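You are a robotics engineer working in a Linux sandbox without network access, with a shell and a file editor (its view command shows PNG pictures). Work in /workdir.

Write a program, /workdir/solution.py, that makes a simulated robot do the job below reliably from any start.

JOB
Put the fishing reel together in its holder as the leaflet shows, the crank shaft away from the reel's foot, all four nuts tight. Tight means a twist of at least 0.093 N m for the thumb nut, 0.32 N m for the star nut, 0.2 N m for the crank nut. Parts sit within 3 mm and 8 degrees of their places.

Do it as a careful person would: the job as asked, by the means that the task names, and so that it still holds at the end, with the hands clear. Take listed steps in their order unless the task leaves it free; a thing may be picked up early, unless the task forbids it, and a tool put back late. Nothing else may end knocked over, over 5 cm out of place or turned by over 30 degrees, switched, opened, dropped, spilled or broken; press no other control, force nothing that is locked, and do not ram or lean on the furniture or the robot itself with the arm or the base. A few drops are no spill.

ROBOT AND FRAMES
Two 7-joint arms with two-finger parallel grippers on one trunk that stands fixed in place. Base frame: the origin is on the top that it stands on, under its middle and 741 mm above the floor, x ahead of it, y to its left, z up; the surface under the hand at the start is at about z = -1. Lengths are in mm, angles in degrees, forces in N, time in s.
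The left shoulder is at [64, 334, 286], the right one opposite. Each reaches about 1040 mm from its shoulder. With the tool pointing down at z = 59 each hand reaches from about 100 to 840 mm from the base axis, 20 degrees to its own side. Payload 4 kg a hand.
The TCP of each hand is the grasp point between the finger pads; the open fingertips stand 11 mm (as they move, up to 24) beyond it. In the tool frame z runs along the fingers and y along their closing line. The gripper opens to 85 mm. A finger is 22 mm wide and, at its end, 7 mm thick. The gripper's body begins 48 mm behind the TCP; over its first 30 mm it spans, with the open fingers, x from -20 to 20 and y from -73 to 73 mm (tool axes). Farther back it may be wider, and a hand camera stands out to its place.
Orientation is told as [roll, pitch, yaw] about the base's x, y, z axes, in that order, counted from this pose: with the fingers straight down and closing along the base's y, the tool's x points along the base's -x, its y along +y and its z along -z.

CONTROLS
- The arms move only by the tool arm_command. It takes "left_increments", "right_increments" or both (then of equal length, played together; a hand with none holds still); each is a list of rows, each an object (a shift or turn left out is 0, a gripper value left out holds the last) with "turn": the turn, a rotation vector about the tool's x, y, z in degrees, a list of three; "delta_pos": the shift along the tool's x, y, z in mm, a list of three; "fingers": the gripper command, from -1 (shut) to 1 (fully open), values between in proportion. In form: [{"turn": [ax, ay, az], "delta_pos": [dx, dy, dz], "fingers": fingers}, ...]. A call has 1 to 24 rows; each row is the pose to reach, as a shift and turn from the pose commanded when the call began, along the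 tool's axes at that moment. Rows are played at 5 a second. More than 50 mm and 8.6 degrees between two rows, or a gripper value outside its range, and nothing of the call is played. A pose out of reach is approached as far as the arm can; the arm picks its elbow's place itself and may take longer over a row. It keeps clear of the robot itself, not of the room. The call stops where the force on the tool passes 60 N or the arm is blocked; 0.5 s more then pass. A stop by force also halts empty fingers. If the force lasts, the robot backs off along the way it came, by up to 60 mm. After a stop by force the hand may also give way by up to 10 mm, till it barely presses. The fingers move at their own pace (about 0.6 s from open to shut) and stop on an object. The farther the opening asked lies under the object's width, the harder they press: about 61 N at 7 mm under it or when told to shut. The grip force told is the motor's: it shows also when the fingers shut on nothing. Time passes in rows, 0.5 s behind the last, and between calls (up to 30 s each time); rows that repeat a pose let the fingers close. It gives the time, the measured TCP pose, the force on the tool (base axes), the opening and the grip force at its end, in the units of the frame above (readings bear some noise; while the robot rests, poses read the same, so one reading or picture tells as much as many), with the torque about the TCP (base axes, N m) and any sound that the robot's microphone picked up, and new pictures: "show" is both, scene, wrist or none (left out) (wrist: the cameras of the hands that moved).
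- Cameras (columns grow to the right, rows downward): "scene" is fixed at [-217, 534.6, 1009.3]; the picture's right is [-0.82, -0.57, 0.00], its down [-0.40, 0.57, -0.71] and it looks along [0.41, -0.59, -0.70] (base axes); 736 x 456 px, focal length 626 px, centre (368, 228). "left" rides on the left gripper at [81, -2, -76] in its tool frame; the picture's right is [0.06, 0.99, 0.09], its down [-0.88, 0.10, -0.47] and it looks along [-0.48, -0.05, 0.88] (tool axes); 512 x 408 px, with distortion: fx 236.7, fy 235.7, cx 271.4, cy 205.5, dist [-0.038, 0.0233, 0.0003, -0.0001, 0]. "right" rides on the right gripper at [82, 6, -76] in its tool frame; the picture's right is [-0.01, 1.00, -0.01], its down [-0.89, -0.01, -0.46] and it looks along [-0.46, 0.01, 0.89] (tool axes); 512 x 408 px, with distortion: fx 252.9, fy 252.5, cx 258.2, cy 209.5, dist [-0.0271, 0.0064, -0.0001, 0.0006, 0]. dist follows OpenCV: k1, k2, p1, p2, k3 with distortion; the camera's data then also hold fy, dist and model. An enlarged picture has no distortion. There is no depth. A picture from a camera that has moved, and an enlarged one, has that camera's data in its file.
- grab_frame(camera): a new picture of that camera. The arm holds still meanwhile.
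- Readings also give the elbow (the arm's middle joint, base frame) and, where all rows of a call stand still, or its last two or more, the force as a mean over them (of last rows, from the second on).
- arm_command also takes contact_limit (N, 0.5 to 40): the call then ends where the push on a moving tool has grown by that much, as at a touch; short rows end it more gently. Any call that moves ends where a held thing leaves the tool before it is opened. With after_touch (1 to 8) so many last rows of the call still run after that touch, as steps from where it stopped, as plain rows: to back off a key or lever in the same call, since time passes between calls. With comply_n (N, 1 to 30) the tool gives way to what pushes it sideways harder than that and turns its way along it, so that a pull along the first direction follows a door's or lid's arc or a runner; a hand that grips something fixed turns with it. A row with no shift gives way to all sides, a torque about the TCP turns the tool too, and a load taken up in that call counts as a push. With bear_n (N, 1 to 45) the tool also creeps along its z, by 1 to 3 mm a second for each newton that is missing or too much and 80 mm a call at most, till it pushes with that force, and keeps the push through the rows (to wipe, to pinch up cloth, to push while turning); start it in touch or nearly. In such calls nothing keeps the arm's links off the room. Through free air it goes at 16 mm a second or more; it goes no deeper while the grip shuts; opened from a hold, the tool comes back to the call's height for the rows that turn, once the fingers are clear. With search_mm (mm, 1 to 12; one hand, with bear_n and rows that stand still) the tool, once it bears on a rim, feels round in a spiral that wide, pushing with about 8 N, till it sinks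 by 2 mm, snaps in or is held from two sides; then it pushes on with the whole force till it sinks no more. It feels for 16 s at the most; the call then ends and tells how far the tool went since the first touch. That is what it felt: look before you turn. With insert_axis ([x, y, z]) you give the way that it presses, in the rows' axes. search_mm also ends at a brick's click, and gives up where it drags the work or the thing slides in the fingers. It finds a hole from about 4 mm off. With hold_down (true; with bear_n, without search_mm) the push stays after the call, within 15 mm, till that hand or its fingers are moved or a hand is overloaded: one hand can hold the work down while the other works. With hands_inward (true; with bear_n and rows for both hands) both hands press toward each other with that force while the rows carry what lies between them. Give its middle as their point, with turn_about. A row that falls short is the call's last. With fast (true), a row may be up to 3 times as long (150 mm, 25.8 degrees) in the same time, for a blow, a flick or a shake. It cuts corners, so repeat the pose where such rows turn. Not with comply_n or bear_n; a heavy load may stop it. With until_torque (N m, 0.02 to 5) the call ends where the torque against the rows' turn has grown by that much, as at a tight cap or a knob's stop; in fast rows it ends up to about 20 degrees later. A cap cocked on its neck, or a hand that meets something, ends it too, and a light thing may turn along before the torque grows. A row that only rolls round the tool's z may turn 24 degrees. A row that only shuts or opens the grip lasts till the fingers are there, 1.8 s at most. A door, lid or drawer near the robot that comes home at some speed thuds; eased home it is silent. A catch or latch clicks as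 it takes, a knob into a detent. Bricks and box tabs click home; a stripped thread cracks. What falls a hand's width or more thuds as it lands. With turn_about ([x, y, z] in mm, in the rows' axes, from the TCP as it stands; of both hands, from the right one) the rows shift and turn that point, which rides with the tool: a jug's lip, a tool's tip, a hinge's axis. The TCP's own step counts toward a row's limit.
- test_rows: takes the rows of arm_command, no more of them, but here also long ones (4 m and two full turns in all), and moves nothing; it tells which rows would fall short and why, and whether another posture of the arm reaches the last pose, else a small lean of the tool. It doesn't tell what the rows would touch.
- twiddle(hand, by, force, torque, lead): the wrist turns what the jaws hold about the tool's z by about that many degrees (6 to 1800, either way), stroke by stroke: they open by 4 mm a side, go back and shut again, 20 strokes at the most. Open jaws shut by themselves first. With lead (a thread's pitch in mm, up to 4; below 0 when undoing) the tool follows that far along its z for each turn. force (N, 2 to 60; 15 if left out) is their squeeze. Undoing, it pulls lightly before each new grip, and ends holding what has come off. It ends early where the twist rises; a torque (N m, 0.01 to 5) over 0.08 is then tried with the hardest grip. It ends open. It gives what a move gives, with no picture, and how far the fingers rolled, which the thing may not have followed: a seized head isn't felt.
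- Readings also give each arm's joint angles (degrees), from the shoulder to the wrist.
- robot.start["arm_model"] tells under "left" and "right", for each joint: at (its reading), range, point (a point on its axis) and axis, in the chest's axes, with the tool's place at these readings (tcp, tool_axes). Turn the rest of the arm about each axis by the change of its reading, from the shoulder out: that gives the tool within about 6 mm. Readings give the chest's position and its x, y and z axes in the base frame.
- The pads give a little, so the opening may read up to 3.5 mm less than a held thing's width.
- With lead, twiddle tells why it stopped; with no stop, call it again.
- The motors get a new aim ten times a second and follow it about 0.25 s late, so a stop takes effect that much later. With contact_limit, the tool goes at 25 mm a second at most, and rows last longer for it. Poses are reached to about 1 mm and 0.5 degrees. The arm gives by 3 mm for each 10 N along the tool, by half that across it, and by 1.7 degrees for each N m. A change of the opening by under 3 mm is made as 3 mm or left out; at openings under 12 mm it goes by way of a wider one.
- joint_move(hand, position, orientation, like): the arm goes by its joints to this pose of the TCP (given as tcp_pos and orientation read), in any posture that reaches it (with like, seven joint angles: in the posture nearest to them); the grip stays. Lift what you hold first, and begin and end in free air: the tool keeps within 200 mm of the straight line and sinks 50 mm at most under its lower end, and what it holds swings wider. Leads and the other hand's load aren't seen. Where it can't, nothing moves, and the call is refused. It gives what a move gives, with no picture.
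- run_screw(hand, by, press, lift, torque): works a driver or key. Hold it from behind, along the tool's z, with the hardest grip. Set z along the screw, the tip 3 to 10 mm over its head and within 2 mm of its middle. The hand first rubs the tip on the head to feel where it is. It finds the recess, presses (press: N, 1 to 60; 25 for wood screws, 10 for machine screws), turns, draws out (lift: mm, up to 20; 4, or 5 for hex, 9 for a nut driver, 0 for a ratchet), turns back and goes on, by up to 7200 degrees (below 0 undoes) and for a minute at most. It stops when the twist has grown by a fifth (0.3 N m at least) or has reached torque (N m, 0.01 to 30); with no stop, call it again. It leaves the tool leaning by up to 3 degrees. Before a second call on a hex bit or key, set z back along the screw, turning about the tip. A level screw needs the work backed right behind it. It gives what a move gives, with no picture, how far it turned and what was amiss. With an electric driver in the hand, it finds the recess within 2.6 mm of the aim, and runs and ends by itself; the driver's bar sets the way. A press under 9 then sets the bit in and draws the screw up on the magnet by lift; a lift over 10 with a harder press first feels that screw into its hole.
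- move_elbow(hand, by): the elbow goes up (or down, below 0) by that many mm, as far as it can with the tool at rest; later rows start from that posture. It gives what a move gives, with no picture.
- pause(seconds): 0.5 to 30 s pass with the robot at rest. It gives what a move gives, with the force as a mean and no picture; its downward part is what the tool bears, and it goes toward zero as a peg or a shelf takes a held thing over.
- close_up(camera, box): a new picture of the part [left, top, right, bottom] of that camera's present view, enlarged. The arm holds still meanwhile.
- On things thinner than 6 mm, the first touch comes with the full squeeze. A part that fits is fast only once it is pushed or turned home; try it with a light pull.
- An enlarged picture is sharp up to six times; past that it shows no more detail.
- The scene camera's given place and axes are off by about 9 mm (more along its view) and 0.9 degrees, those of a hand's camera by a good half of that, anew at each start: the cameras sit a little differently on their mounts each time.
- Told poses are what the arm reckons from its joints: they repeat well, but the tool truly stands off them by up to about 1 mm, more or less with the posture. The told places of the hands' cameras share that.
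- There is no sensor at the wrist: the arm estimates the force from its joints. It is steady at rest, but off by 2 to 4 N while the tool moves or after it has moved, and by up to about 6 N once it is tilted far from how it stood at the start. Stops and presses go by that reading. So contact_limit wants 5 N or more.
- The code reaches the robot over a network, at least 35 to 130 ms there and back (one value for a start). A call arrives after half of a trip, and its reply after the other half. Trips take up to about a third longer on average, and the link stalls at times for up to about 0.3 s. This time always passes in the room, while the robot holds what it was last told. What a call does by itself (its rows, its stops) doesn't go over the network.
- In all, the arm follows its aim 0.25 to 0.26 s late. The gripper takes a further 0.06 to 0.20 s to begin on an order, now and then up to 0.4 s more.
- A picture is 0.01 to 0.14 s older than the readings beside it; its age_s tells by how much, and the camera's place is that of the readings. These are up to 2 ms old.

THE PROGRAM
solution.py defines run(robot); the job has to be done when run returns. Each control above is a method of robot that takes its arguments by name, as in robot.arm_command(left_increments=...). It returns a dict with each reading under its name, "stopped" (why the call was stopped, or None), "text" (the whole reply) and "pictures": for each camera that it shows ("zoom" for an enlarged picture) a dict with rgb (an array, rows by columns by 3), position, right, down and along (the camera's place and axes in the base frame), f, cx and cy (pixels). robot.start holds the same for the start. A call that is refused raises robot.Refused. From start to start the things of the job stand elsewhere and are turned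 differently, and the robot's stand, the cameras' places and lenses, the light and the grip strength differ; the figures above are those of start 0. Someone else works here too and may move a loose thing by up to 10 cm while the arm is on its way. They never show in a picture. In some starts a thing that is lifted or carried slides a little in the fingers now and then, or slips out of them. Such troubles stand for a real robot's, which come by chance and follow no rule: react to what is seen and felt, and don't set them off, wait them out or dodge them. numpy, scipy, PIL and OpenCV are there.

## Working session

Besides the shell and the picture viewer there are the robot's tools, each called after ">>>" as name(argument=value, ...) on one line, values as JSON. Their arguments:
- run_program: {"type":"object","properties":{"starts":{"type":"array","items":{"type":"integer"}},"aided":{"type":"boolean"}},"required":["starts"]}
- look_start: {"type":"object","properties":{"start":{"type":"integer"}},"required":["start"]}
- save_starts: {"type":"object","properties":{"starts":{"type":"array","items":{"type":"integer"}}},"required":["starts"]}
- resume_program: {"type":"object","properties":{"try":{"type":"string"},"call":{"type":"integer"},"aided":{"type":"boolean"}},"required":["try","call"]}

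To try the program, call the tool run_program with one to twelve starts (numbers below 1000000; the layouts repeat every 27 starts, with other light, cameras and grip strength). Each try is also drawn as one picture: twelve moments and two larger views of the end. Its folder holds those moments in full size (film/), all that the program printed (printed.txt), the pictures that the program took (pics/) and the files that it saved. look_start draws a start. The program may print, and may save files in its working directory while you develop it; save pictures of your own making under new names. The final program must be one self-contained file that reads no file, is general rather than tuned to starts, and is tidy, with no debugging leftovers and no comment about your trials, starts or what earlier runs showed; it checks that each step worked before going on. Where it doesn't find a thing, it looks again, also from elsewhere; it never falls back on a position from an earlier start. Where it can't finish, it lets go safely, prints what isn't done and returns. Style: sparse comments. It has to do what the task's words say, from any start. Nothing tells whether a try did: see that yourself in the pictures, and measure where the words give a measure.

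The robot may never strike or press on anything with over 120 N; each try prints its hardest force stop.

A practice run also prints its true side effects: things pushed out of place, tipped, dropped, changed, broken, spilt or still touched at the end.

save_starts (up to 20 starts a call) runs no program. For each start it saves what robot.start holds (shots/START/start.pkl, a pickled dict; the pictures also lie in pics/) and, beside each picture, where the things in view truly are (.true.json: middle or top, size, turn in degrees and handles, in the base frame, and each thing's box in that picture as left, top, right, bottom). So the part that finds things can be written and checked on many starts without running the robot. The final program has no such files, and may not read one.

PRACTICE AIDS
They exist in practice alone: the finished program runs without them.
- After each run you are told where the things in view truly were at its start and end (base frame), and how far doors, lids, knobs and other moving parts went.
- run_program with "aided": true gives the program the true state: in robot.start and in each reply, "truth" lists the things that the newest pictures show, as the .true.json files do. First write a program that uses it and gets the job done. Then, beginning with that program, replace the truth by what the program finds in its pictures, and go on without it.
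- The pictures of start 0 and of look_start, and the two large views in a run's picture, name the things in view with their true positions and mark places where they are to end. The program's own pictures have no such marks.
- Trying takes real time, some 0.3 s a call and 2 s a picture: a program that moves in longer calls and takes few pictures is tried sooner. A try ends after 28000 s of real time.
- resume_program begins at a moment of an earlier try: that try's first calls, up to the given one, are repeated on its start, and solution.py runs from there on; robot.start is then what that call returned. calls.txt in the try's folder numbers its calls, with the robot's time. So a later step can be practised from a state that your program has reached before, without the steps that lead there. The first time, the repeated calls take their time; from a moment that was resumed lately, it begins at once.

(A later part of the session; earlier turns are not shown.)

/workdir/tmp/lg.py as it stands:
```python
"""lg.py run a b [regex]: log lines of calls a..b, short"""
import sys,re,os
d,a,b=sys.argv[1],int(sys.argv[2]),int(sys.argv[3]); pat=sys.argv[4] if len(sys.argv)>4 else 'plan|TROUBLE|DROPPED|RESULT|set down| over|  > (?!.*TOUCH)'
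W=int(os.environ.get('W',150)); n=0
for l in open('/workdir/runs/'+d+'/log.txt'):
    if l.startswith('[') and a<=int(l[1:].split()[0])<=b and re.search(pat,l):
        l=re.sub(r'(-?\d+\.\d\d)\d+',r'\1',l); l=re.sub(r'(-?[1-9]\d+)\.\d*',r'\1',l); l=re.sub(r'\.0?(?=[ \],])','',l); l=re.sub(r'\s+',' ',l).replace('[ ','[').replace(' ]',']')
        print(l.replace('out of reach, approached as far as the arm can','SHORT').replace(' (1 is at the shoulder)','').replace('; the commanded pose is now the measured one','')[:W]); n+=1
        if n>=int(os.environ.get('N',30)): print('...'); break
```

```bash
cd /workdir/tmp; W=220 N=90 python3 lg.py 051_start222 780 1900 "studied|poses|plan |held up|come up|relay|put down|released|stand" | cut -c1-240 | head -100; cat off.py; ls ../runs/051_start222/*.pkl
```

```text
[795 1052] stand left [-60 360 365 -0 -0 0 100] 41 ['thumb nut'] 
[808 1059] stand left [-60 500 365 -0 -0 0 100] 41 ['thumb nut'] 
[839 1091] poses [0.06 0.16 1.08] [89 0.36 2.44] 
[839 1091] studied thumb nut 90 0.33 -> 89 0.36 [337 -93 4.73] 
[839 1091] stand left [-60 360 365 0 -0 0 -100] 41 ['thumb nut'] 
[851 1096] stand left [-60 500 365 0 -0 0 -100] 41 ['thumb nut'] 
[868 1102] plan left thumb nut [337 -93 4.73] slant 90 spin -89 tilt 90 later -90 open 32 cost 26 relay 
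[894 1158] stand left [-60 500 365 0 0 -0 0] 40 ['thumb nut'] 
[912 1169] stand left [-80 500 365 0 0 -0 0] 39 ['thumb nut'] 
[926 1176] stand left [-80 500 365 0 -0 0 -100] 39 ['thumb nut'] 
[955 1210] poses [0.09 0.17 1.2] [89 0.26 1.72] 
[955 1210] studied thumb nut 90 0.36 -> 89 0.26 [190 -72 4.13] 
[955 1210] stand left [-80 220 365 0 -0 0 -100] 38 ['thumb nut'] 
[972 1218] stand left [-60 220 365 -0 -0 0 100] 39 ['thumb nut'] 
[989 1234] stand right [20 360 365 0 0 -0 -50] 149 ['thumb nut'] 
[1013 1254] stand right [-20 220 365 -0 0 0 50] 141 ['thumb nut'] 
[1034 1267] stand left [-20 360 365 -0 -0 0 100] 123 ['thumb nut'] 
[1058 1288] stand right [-40 500 365 0 0 -0 -50] 120 ['thumb nut'] 
[1082 1309] stand right [40 500 365 -0 0 0 50] 135 ['thumb nut'] 
[1116 1351] poses [0 0 0] [90 0 0] 
[1116 1351] studied thumb nut 92 0.56 -> 0 0 [399 -236 18] 
[1116 1351] stand right [40 360 365 -0 -0 0 100] 146 ['thumb nut'] 
[1137 1364] stand right [0 220 365 -0 0 0 50] 131 ['thumb nut'] 
[1171 1398] poses [0.1 0.09 0.63] [89 0.03 0.22] 
[1171 1398] studied thumb nut 76 0.43 -> 0.1 0.09 [421 -285 18] 
[1171 1398] stand right [40 360 365 0 0 -0 -50] 151 ['thumb nut'] 
[1194 1413] stand right [-20 360 365 0 0 -0 0] 144 ['thumb nut'] 
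[1216 1427] stand left [-20 360 365 0 -0 0 -100] 99 ['thumb nut'] 
[1237 1448] stand right [-40 360 365 0 0 -0 -50] 133 ['thumb nut'] 
[1260 1468] stand right [80 220 365 -0 -0 0 100] 107 ['thumb nut'] 
[1281 1485] stand left [-20 500 365 -0 -0 0 100] 110 ['thumb nut'] 
[1328 1550] poses [0.06 0.07 0.52] [90 0.1 0.67] 
[1328 1550] studied thumb nut 89 0.41 -> 90 0.1 [598 -713 4.88] 
[1328 1550] stand right [20 360 365 0 0 -0 -50] 149 ['thumb nut'] 
[1351 1560] stand right [-20 220 365 -0 0 0 50] 141 ['thumb nut'] 
[1372 1573] stand left [-20 360 365 -0 -0 0 100] 123 ['thumb nut'] 
[1396 1594] stand right [-40 500 365 0 0 -0 -50] 120 ['thumb nut'] 
[1419 1616] stand right [40 500 365 -0 0 0 50] 135 ['thumb nut'] 
[1455 1662] poses [0.1 0.14 0.96] [89 0.19 1.29] 
[1455 1662] studied thumb nut 90 0.48 -> 89 0.19 [189 -73 3.45] 
[1455 1662] stand right [40 360 365 -0 -0 0 100] 146 ['thumb nut'] 
[1477 1681] stand right [0 220 365 -0 0 0 50] 131 ['thumb nut'] 
[1497 1692] stand left [-20 220 365 -0 -0 0 100] 105 ['thumb nut'] 
[1521 1713] stand right [-60 360 365 0 0 -0 -50] 123 ['thumb nut'] 
[1544 1731] stand left [-40 500 365 0 0 -0 -50] 124 ['thumb nut'] 
[1585 1774] poses [0.09 0.13 0.89] [89 0.18 1.17] 
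[1585 1774] studied thumb nut 90 0.49 -> 89 0.18 [189 -72 3.42] 
[1585 1774] stand right [20 360 365 0 0 -0 -50] 149 ['thumb nut'] 
[1612 1793] stand right [-20 220 365 -0 0 0 50] 141 ['thumb nut'] 
[1633 1806] stand left [-20 360 365 -0 -0 0 100] 123 ['thumb nut'] 
[1656 1826] stand right [-40 500 365 0 0 -0 -50] 120 ['thumb nut'] 
[1680 1848] stand right [40 500 365 -0 0 0 50] 135 ['thumb nut'] 
[1700 1862] stand right [60 360 365 -0 -0 0 100] 147 ['thumb nut'] 
[1736 1910] poses [0.1 0.04 0.28] [90 0.17 1.13] 
[1736 1910] studied thumb nut 89 0.33 -> 90 0.17 [597 -717 12] 
[1736 1910] stand right [40 360 365 -0 -0 0 100] 146 ['thumb nut'] 
[1758 1923] stand right [0 220 365 -0 0 0 50] 131 ['thumb nut'] 
[1779 1936] stand left [-20 220 365 -0 -0 0 100] 105 ['thumb nut'] 
[1802 1957] stand right [-60 360 365 0 0 -0 -50] 123 ['thumb nut'] 
[1824 1975] stand left [-40 500 365 0 0 -0 -50] 124 ['thumb nut'] 
[1865 2017] poses [0.09 0.15 1.07] [90 0.4 2.7] 
[1865 2017] studied thumb nut 90 0.46 -> 90 0.4 [190 -72 4.08] 
[1865 2017] plan left thumb nut [190 -72 4.08] slant 90 spin 261 tilt -45 later 0 open 32 cost 10 relay 
[1884 2050] TROUBLE the left arm was held up on its way 
[1886 2053] stand left [-60 500 365 0 0 -0 -50] 39 ['thumb nut'] 
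from ld import *
import builtins,time
builtins.log=lambda *a: print(*[round(float(v), 2) if isinstance(v, float) else v for v in a]); builtins.six=lambda T: np.r_[T[:3,3],turn_of(T)]
builtins.truly=lambda *a:''; builtins.note_reply=builtins.snap=builtins.keep=lambda *a,**k: None
from j_assembly import *
def offline(fn):
    s=rich(pickle.load(open(fn,'rb')))
    b=Fitter.__new__(Fitter); b.arms=[]
    for name,d in zip(('left','right'),s['arms']):
        a=Arm.__new__(Arm); vars(a).update(d); a.name=name; a.side=1 if name=='left' else -1; a.aim=a.T; a.load=a.load_seen=None; a.width=85; a.sag=0
        a.lens['rgb']=np.zeros((408,512,3),'u1'); a.joints=a.posture(a.T)
        w=a.wrist(a.T); l=np.radians(a.joints[1]); a.elbow=a.shoulder+UPPER_ARM*(np.sin(l)*unit(w*FLAT)+np.cos(l)*Z)
        b.arms.append(a)
    for k in 'frame table holder leaflet reel loose cartons'.split(): setattr(b,k,s[k])
    for t,q in zip(b.loose,s['scores']): t.score=q
    b.trunk=[Body(MAST,np.eye(4))]+[Body(COLUMN,pose(a.shoulder)) for a in b.arms]
    b.cruise=80; b.failed=[]; b.margin=MARGIN; b.stands=[]; b.decoys=[]; b.able=b.arms; b.moves=0; b.overviews=[]
    b.todo=STEPS[len(STEPS)-s['left']:]; b.wanted=[BLOCK]+[t.kind for t in b.todo]
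    return b
../runs/051_start222/state_1455.pkl
../runs/051_start222/state_1736.pkl
../runs/051_start222/state_2188.pkl
../runs/051_start222/state_231.pkl
../runs/051_start222/state_2483.pkl
../runs/051_start222/state_2768.pkl
../runs/051_start222/state_280.pkl
../runs/051_start222/state_3051.pkl
../runs/051_start222/state_316.pkl
../runs/051_start222/state_352.pkl
../runs/051_start222/state_400.pkl
../runs/051_start222/state_438.pkl
../runs/051_start222/state_473.pkl
../runs/051_start222/state_510.pkl
../runs/051_start222/state_557.pkl
../runs/051_start222/state_633.pkl
../runs/051_start222/state_752.pkl
../runs/051_start222/state_868.pkl
```

```bash
cd /workdir; cat src/i_handling.py src/j_assembly.py
```

```text
from h_grasps import *  #DEV


# ---------------------------------------------------------------- taking and putting down

class Handler(Planner):
    def approach(self, grasp):
        """Goes over the part and looks at it and its neighbours; None if it is not quite where it was."""
        arm, thing = grasp.arm, grasp.thing
        self.send(arm, grasp.poses(thing.T)[2], max(grasp.opening, 45))
        seen, view = self.examine(arm, thing.kind, thing.T, 14, [thing])
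        moved = norm(change(grasp.poses(thing.T)[0], grasp.poses(seen.T)[0]))
        log('  hover', seen.score, change(thing.T, seen.T)); snap('hover' + thing.kind.name, view, [(seen.shape, seen.T)])  #LOG
        if seen.score < LIKELY:
            self.loose.remove(thing)
            self.find(thing.kind, thing.middle)
            return None
        if slant(inv(thing.T) @ seen.T) > 15:
            self.failed.append((arm, grasp.poses(thing.T)[0]))
            thing.T, thing.certain = seen.T, False
            return None
        thing.T, thing.score = seen.T, max(seen.score, thing.score)
        others = [t for t in self.loose if t is not thing]
        for other, gap in zip(others, gaps(arm.balls(grasp.poses(thing.T)[:1], grasp.opening), others)):
            if gap < 12:
                again, _ = self.examine(arm, other.kind, other.T, 8, [other])
                other.T = again.T if again.score > SURE else other.T
        self.margin -= 0.01
        return view if moved < 12 and self.rate(grasp) < grasp.cost + 2 else None

    def pinpoint(self, thing, views):
        """The part's pose from close views and from what it rests on."""
        kind = thing.kind
        lean = 0.3 if kind.rests_at(slant(thing.T)) else 4
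        T = refine(views, [kind.shape], thing.T, (2, 2, 1.5, lean, lean, 4), (3, 1.5, 0.7), kind.middle)
        gap = self.gap(kind, T)
        log('  gap', gap)  #LOG
        T = lowered(views, T, 0.7 * gap * (abs(gap) < 4))
        return refine(views, [kind.shape], T, (2, 2, 0.02, lean, lean, 4), (1.5, 0.7, 0.5), kind.middle)

    def pick(self, grasp, first_view):
        arm, thing, kind = grasp.arm, grasp.thing, grasp.thing.kind
        if not arm.line(grasp.poses(thing.T)[1], width=grasp.opening, rest=True, contact_limit=12):
            raise Trouble("the hand did not get to the " + kind.name)
        view = self.look(arm, thing.middle, kind.extent + 5, [thing])
        T = self.pinpoint(thing, [first_view, view])
        log('  over', likeness(view, kind.shape, T), change(thing.T, T), 'z', T[2, 3] - self.table, truly(kind, T)); snap('over' + kind.name, view, [(kind.shape, T)])  #LOG
        if likeness(view, kind.shape, T) < FAINT:
            raise Trouble("the %s has moved" % kind.name)
        thing.T = T
        at, over, _ = grasp.poses(T)
        arm.line(over @ up(3), 4, rest=True)
        if arm.feel(at, 3):
            if (inv(at) @ arm.T)[2, 3] < -2.5:
                raise Trouble("the fingers met something beside the " + kind.name)
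            arm.rise(1)
        arm.grip(0)
        arm.grip(0)
        if not -4 < arm.width - grasp.hold.width < 3.5:
            log('  missed', arm.width); snap('missed' + kind.name, self.look(arm, thing.middle, kind.extent + 15), [(kind.shape, T)])  #LOG
            raise Trouble("the fingers missed the " + kind.name)
        self.loose.remove(thing)
        arm.load, arm.load_seen, arm.grasp = Thing(kind, inv(arm.T) @ T), None, grasp
        self.measure_load(arm)

    def measure_load(self, arm):
        """Follows the part in the fingers by how its picture has changed since it was taken."""
        kind, pinched = arm.load.kind, arm.grasp.hold.middle
        if not arm.holds():
            raise Trouble("the %s slipped out" % kind.name)
        view = self.look(arm, apply(arm.T, arm.load.middle), kind.extent + 7)

        def moved(H, x):
            return nudge(H @ pinched, np.array(x)) @ inv(pinched)

        def fitted(H, spread, reaches):
            H = moved(H, fit([(view, kind.shape)], lambda x: [view.tool @ moved(H, x)], spread, reaches)[0])
            return Thing(kind, H, likeness(view, kind.shape, view.tool @ H))

        free, last = (1.5, 0.4, 2, 0.7, 2, 2), arm.load_seen
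        if not last:
            before = arm.load.T  #LOG
            arm.load = fitted(arm.load.T, (0.4, 1, 0.1, 1, 0.5, 3), (2, 1, 0.5))
            arm.load_seen = fitted(arm.load.T, free, (1, 0.5, 0.5))
            log('  gripped', arm.width, arm.load.score, change(before @ pinched, arm.load.T @ pinched), 'bias', change(arm.load.T @ pinched, arm.load_seen.T @ pinched), 'at', (arm.load.T @ pinched)[:3, 3]); snap('grip' + kind.name, view, [(kind.shape, view.tool @ arm.load.T)])  #LOG
            return
        seen, usual = fitted(last.T, free, (1, 0.5)), arm.load.score
        if seen.score < 0.8 * usual:
            slides = [(x, 0, z, 0, turn, 0) for x, z, turn in product((-3, 0, 3), (-3, 0, 3, 7), (-10, 0, 10))]
            slides += [(0, 0, 0, 0, 0, spin) for spin in range(-20, 21, 4) if kind.period]
            tries = [fitted(moved(last.T, slide), (2, 0.4, 3, 1, 6, 4), (3, 2, 1, 0.5)) for slide in slides]
            seen = max([seen] + [t for t in tries if t.score > seen.score + 0.1], key=scoring)
        log('  in hand', arm.width, seen.score, change(last.T @ pinched, seen.T @ pinched), truly(kind, view.tool @ arm.load.T))  #LOG
        if seen.score < 0.7 * usual or norm(change(last.T @ pinched, seen.T @ pinched)) > 1.5: log('  SLID', kind.name, seen.score, usual, change(last.T @ pinched, seen.T @ pinched)); snap('slid' + kind.name, view, [(kind.shape, view.tool @ seen.T)])  #LOG
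        if seen.score > 0.6 * usual and norm(change(last.T @ pinched, seen.T @ pinched) * [2, 2, 2, 1, 1, 1]) > 1.2:
            arm.load.T, arm.load_seen = seen.T @ inv(last.T) @ arm.load.T, seen

    def withdraw(self, arm):
        """Lifts the hand, and what it holds, straight up out of the reel."""
        local = apply(inv(self.frame), arm.balls([arm.aim], arm.width, arm.load)[:, :3])
        depth = self.reel_top + 10 - local[norm(local[:, :2], axis=1) < 62, 2].min(initial=np.inf)
        if depth > 2 and not arm.rise(depth):
            raise Trouble("the hand is caught in the reel")

    def release(self, arm, opening):
        arm.load = None
        arm.grip(opening)

    def set_down(self, arm):
        grasp, kind = arm.grasp, arm.load.kind
        place = self.resting_place(grasp, arm.load.T)
        self.failed.append((arm, place @ inv(arm.load.T)))
        self.send(arm, up(25) @ place @ inv(arm.load.T))
        self.failed.pop()
        self.measure_load(arm)
        T = place @ inv(arm.load.T)
        if not arm.feel(up(5) @ T, 4):
            arm.feel(up(-8) @ T, 1)
        log('  set down', six(inv(place) @ arm.T @ arm.load.T), place[:3, 3], grasp.later)  #LOG
        thing = Thing(kind, pose((arm.T @ arm.load.T - place)[:3, 3] * FLAT) @ place, SURE + 0.01)
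        self.release(arm, grasp.hold.width + 20)
        arm.rise(45)
        if grasp.later or kind is SPOOL:
            self.find(kind, thing.middle)
        else:
            thing.certain = True
            self.loose.append(thing)

    def take(self, grasp):
        """Picks the part up; False if that has to be planned anew."""
        arm, thing = grasp.arm, grasp.thing
        log(' plan', arm.name, thing.kind.name, thing.middle, 'slant', slant(thing.T), 'spin', grasp.spin, 'tilt', grasp.tilt, 'later', grasp.later, 'open', grasp.opening, 'cost', grasp.cost, 'relay' if grasp.seat is None else '')  #LOG
        try:
            view = self.approach(grasp)
            if not view:
                return False
            self.pick(grasp, view)
        except Trouble as trouble:
            print("Trying anew: %s." % trouble)
            log('  TROUBLE', trouble)  #LOG
            at, _, back = grasp.poses(thing.T)
            self.failed.append((arm, at))
            if norm(change(arm.T, at)[:3]) < 100:
                self.release(arm, grasp.opening)
                arm.line(back, rest=True)
            self.review(thing.middle)
            return False
        if not arm.rise(22):
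            raise Trouble("the %s did not come up" % thing.kind.name)
        self.measure_load(arm)
        return True

    def fetch(self, step):
        """Takes a part for this step in a grasp that serves for fitting it."""
        self.moves, self.cruise = 0, 10 + max(kind.height for kind in self.wanted)
        for _ in range(10):
            if not self.find(step.kind):
                raise Trouble("no %s was found" % step.kind.name)
            grasp = self.plan(step)
            if self.take(grasp):
                if grasp.seat is not None:
                    return grasp.arm
                self.set_down(grasp.arm)
                self.moves += 1
        raise Trouble("the %s could not be picked up" % step.kind.name)

    def recover(self, arm):
        """Puts down what the hand still holds, or looks for what it has lost."""
        if not arm.load:
            return
        kind = arm.load.kind
        try:
            arm.grip(0)
            if arm.holds():
                self.withdraw(arm)
                return self.set_down(arm)
        except Trouble as trouble:
            print("Letting go: %s." % trouble)
            log('  TROUBLE in recovery', trouble)  #LOG
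            if arm.holds():
                arm.feel(up(self.table - arm.aim[2, 3]) @ arm.aim, 4)
        last = apply(arm.T, arm.load.middle)
        self.release(arm, arm.grasp.hold.width + 8)
        self.withdraw(arm)
        self.find(kind, last)
from i_handling import *  #DEV


# ---------------------------------------------------------------- putting the reel together

class Step:
    """A part goes on at height entry and comes to rest at seat. A nut is then screwed
    down by six turns of its pitch, and tightened to twist (N m)."""

    def __init__(self, kind, at, entry, seat, yaw=0, pitch=0, twist=0):
        self.kind, self.at, self.entry, self.seat, self.yaw = kind, at, entry, seat, yaw
        self.pitch, self.twist = pitch, twist
        self.home, self.width = seat - 6 * pitch, kind.holds[0].width
        self.opening = 56 if kind is STAR_NUT else self.width + 9


STEPS = [
    Step(PILLAR, ROD_A, 96, 20), Step(PILLAR, ROD_B, 96, 20), Step(PILLAR, PIN, 34, 20),
    Step(SPOOL, (0, 0), 18, 7.8),
    Step(PLATE, (0, 0), 96, 60.4),
    Step(SMALL_GEAR, (0, 0), 78, 66, yaw=15), Step(LARGE_GEAR, SHAFT, 124, 66, yaw=90),
    Step(COLLAR, SHAFT, 124, 74.8),
    Step(COVER, (0, 0), 96, 65.7),
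    Step(THUMB_NUT, ROD_A, 96, 88, pitch=0.8, twist=0.35), Step(THUMB_NUT, ROD_B, 96, 88, pitch=0.8, twist=0.35),
    Step(STAR_NUT, SHAFT, 124, 101.5, pitch=1.25, twist=0.8),
    Step(CRANK, SHAFT, 124, 106, yaw=2),  # its nut drags it clockwise a little
    Step(CRANK_NUT, SHAFT, 124, 121.5, pitch=1.25, twist=0.5),
]
OFFSETS = [0 * Z, 0 * Z, *1.1 * heading(np.array([0, 180, 90, 270])), *2 * heading(np.arange(0, 360, 60))]


def room(arm):
    """How far the wrist can still turn clockwise."""
    return arm.coordinates(arm.aim)[6] + STROKE


class Fitter(Handler):
    reel_missed = 0

    def measure_reel(self, arm):
        """Follows the reel, which has some play in its holder."""
        view = self.look(arm, apply(self.frame, 0.5 * self.reel_top * Z), 72, self.reel)
        view.screens += [Body(arm.load.shape, view.tool @ arm.load.T)] if arm.load else []
        parts = [part for part in self.reel if part.kind in (FRAME, PLATE, COVER)]
        pairs = [(view.behind([Body(p.shape, self.frame @ p.T) for p in self.reel if p is not part]), part.shape)
                 for part in parts]
        results = []
        for yaw in (0, 4, -4, 8, -8):
            results.append(fit(pairs, lambda x: [nudge(self.frame, x) @ part.T for part in parts],
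                               (1, 1, 0.3, 0.05, 0.05, 2), (2.5, 1.2, 0.7), (0, 0, 0, 0, 0, yaw)))
            if results[-1][1] > 0.6:
                break
        x, quality = max(results, key=lambda result: result[1])
        log('  reel', x, quality, truly(FRAME, nudge(self.frame, x)))  #LOG
        if quality < 0.4: snap('reel', view, [(p.shape, nudge(self.frame, x) @ p.T) for p in parts])  #LOG
        self.reel_missed = self.reel_missed + 1 if quality < 0.2 else 0
        if quality > 0.3:
            self.frame = nudge(self.frame, x)

    def axis(self, step):
        """Where the step's rod or shaft stands, in the frame's axes."""
        plates = [part.T for part in self.reel if part.kind is PLATE and (step.at == SHAFT or step.kind is SMALL_GEAR)]
        return apply(plates[0] if plates else np.eye(4), (*step.at, 0)) * FLAT

    def insert(self, arm, step, seat):
        """Lowers the part onto its seat, feeling round for the way in if it meets a rim."""
        def held(height, offset=0 * Z):
            return pose(offset) @ self.frame @ up(height + arm.sag) @ seat @ inv(arm.load.T)

        def over_seat():
            self.measure_load(arm)
            return (inv(self.frame) @ arm.T @ arm.load.T)[2, 3] - step.seat - arm.sag

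        self.send(arm, held(self.reel_top + 14))
        for attempt, offset in enumerate(OFFSETS):
            for height in (step.entry + 8, step.entry + 3):
                self.measure_load(arm)
                self.measure_reel(arm)
                if not arm.line(held(height, offset), 6, rest=True):
                    raise Trouble("the %s did not get over its place" % step.kind.name)
            log('  aimed', six(inv(self.frame @ seat) @ arm.T @ arm.load.T))  #LOG
            legs = [(step.entry - 5, 1), (step.seat + 4, 3)] if step.entry > step.seat + 12 else []
            for height, pace in legs + [(step.seat - 6, 1)]:
                if arm.feel(held(height, offset), pace):
                    break
            proud = over_seat()
            for _ in range(2):
                if step.kind in (PLATE, COVER) and 1.1 < proud < step.entry - step.seat - 6:
                    log('  TAP', proud)  #LOG
                    arm.work_in()
                    proud = over_seat()
            log('  down', proud, 'sag', arm.sag, six(inv(self.frame @ seat) @ arm.T @ arm.load.T), arm.force)  #LOG
            if -4.5 < proud < min(3.5, 0.65 * (step.entry - step.seat) + 0.15 * attempt):
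                arm.sag += 0.4 * np.clip(proud, -2, 2)
                return
            log('  RETRY', proud)  #LOG
            arm.line(held(step.entry + 8, offset), 5, rest=True)
        raise Trouble("the %s did not go on" % step.kind.name)

    def start_thread(self, arm):
        """Turns the nut about its own axis, with a light push, so that its thread takes."""
        pivot, before = pose(apply(arm.aim, arm.load.middle)), room(arm)
        arm.play([up(-min(angle / 40, 1.5)) @ pivot @ rz(-angle) @ inv(pivot) @ arm.aim
                  for angle in np.arange(8, before, 8)], until_torque=0.4)
        log('   started', before - room(arm), arm.twist, arm.force, (inv(self.frame) @ arm.T @ arm.load.T)[:3, 3])  #LOG
        return before - room(arm)

    def regrip(self, arm, step, width):
        """Opens, turns the wrist back and takes the nut again. Gives the twist that is read without a load."""
        self.release(arm, step.opening)
        idle = arm.twist
        arm.roll(-60 * ((2 * STROKE + 10 - room(arm)) // 60))
        place = self.working_pose(step, 0, step.home + arm.sag)[:3, 3]
        place += self.frame[:3, :3] @ (self.axis(step) - (*step.at, 0))
        arm.line(tool(place, bearing(-arm.aim[:, 0])), 4, rest=True)
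        idle = (idle + arm.twist) / 2
        arm.grip(width)
        return idle

    def run_down(self, arm, step, turned):
        while turned < 1980:
            self.regrip(arm, step, step.width - 3)
            before = room(arm)
            arrived = arm.roll(min(before, 2000 - turned), until_torque=0.3)
            turned += max(before - room(arm), 20)
            log('   stroke', turned, arrived, arm.twist, arm.width, arm.force, arm.joints[2])  #LOG
            if not arrived and arm.twist > 0.25:
                return

    def tighten(self, arm, step):
        """Turns the nut on in small steps with the hardest grip. True once the twist is reached, or the nut
        stands so fast that the pads ride over its knurl, which works the jaws open and shut."""
        idle, felt, ripples = [self.regrip(arm, step, 0)], [], []
        while len(felt) < 100 and arm.width > step.width - 3.5:
            lack = step.twist - np.mean(felt[-3:] or 0)
            if lack < 0 and len(felt) >= 3 or sum(ripples[-14:]) > 4:
                return True
            if room(arm) < 5:
                idle.append(self.regrip(arm, step, 0))
            turn, before = np.clip(20 * min(lack, step.twist - np.mean(felt[-1:] or 0)) / step.twist, 2, 14), arm.width
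            arm.play(2 * [arm.aim @ rz(turn)])
            felt.append(arm.twist - np.mean(idle))
            ripples.append(abs(arm.width - before) > 0.15)
            log('   turn', turn, felt[-1], np.mean(idle), arm.force, arm.width)  #LOG
        return False

    def return_to(self, step, part):
        """Brings a hand down round a part that sits on its rod or shaft, and gives that arm."""
        yaws = bearing(part.T[:, 0]) + np.array(step.kind.holds[0].spins)
        _, arm, yaw = min(((self.mounting_cost(arm, step, yaw), arm, yaw) for arm in self.arms for yaw in yaws), key=first)
        self.send(arm, self.working_pose(step, yaw, self.reel_top + 25), step.opening)
        self.measure_reel(arm)
        arm.line(self.working_pose(step, yaw, self.reel_top + 18), rest=True)
        if arm.feel(self.working_pose(step, yaw, step.seat + 1.5), 3):
            arm.rise(30)
            raise Trouble("the fingers did not get round the " + step.kind.name)
        return arm

    def inspect(self, arm, step, seat):
        """Lets go of the part and gives it as it is seen in its place, in the frame's axes, or else None."""
        kind = step.kind
        self.release(arm, step.opening)
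        arm.rise(max(self.reel_top, step.seat + kind.height) + 16 + tip(arm.width) - (inv(self.frame) @ arm.aim)[2, 3])
        arm.grip(60)
        for turn in (0, 70, 70):
            if turn:
                c = arm.coordinates(arm.aim)
                self.travel(arm, arm.placed([*c[:6], wrap(c[6] + turn, 240)]))
            self.measure_reel(arm)
            view = self.look(arm, apply(self.frame @ up(step.home) @ seat, kind.middle), kind.extent + 9)
            for T in (up(height) @ seat for height in np.arange(step.home, step.seat + 2, 2.5)):
                seen = locate([view], kind, self.frame @ T, 1.5)
                part = Thing(kind, inv(self.frame) @ seen.T, likeness(view, kind.shape, seen.T))
                twisted = kind.period == 360 and abs(bearing(part.T[:, 0])) > 6
                log('  seen', part.score, change(T, part.T), truly(kind, seen.T)); snap('seen' + kind.name, view, [(kind.shape, seen.T)])  #LOG
                if part.score > LIKELY and norm(change(T, part.T)[:3]) < 2.5 and not twisted:
                    return part
        log('  UNSEEN')  #LOG
        return None

    def secure(self, arm, step, seat):
        """Screws a nut down, or sets the crank straight. Gives the part as it is then seen,
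        and whether it was felt to sit."""
        part, felt = None, arm.holds()
        try:
            if felt and step.twist:
                self.run_down(arm, step, self.start_thread(arm))
                felt = self.tighten(arm, step)
            part = self.inspect(arm, step, seat)
            for _ in range(3):
                askew = wrap(bearing(part.T[:, 0]) - step.yaw, 180) if part and step.kind is CRANK else 0
                if abs(askew) > 2.5:
                    arm = self.return_to(step, part)
                    arm.grip(0)
                    arm.line(arm.aim @ rz(askew), rest=True)
                elif part and step.twist and not felt:
                    arm = self.return_to(step, part)
                    self.run_down(arm, step, 0)
                    felt = self.tighten(arm, step)
                else:
                    break
                part = self.inspect(arm, step, seat)
        except Trouble as trouble:
            print("While checking the %s: %s." % (step.kind.name, trouble))
            log('  TROUBLE in secure', trouble)  #LOG
        return part, felt

    def mount(self, step):
        arm, kind = self.fetch(step), step.kind
        seat = pose(self.axis(step)) @ arm.grasp.seat
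        try:
            self.insert(arm, step, seat)
        except Trouble:
            arm.grip(0)
            if arm.holds() or norm((arm.T @ arm.load.T - self.frame @ seat)[:2, 3]) > 8:
                raise
            log('  TROUBLE: slipped over its place')  #LOG
        part, felt = self.secure(arm, step, seat)
        self.reel.append(part or Thing(kind, up(step.home) @ seat))
        if not part:
            self.find(kind, self.frame[:3, 3])
            if not felt or self.missing(kind) <= 0:
                self.reel.pop()
                raise Trouble("the %s is not in its place" % kind.name)
        elif step.twist and not felt:
            print("The %s did not come tight." % kind.name)
        self.wanted.remove(kind)

    def make_room(self):
        coming = [Thing(step.kind, pose((*step.at, step.home))) for step in STEPS if step.kind is not CRANK]
        for _ in range(6):
            grasp = self.freeing(coming)
            if not grasp:
                return
            try:
                if not grasp.thing.certain:
                    self.study(grasp.thing)
                elif self.take(grasp):
                    self.set_down(grasp.arm)
            except Trouble as trouble:
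                print("Trying anew: %s." % trouble)
                log('  TROUBLE', trouble)  #LOG
                self.recover(grasp.arm)

    def assemble(self, todo):
        attempts = 0
        while todo:
            log('STEP', len(STEPS) - len(todo), todo[0].kind.name); checkpoint(self, todo)  #LOG
            try:
                self.mount(todo[0])
                del todo[0]
                attempts = 0
            except Trouble as trouble:
                log('  TROUBLE', trouble)  #LOG
                for arm in self.arms:
                    self.recover(arm)
                if self.reel_missed > 5:
                    raise Trouble("the reel frame is no longer seen in its place") from trouble
                attempts += 1
                if attempts == 8:
                    raise
                print("Trying anew: %s." % trouble)

    def stand_back(self):
        for arm in sorted(self.arms, key=lambda arm: arm.T[2, 3]):
            try:
                self.withdraw(arm)
                self.park(arm, self.other(arm).aim)
            except Trouble as trouble:
                print("Not folded up: %s." % trouble)


def run(robot):
    robot = Counted(robot)  #LOG
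    todo = list(STEPS)
    fitter = Fitter(robot, [BLOCK] + [step.kind for step in STEPS])
    try:
        fitter.survey()
        log('STEP -1 room'); checkpoint(fitter, todo)  #LOG
        fitter.make_room()
        fitter.assemble(todo)
    except Trouble as trouble:
        print("Stopped: %s. Not fitted: %s." % (trouble, ", ".join(step.kind.name for step in todo)))
    if fitter.reel:
        fitter.stand_back()
    finish()  #LOG
```

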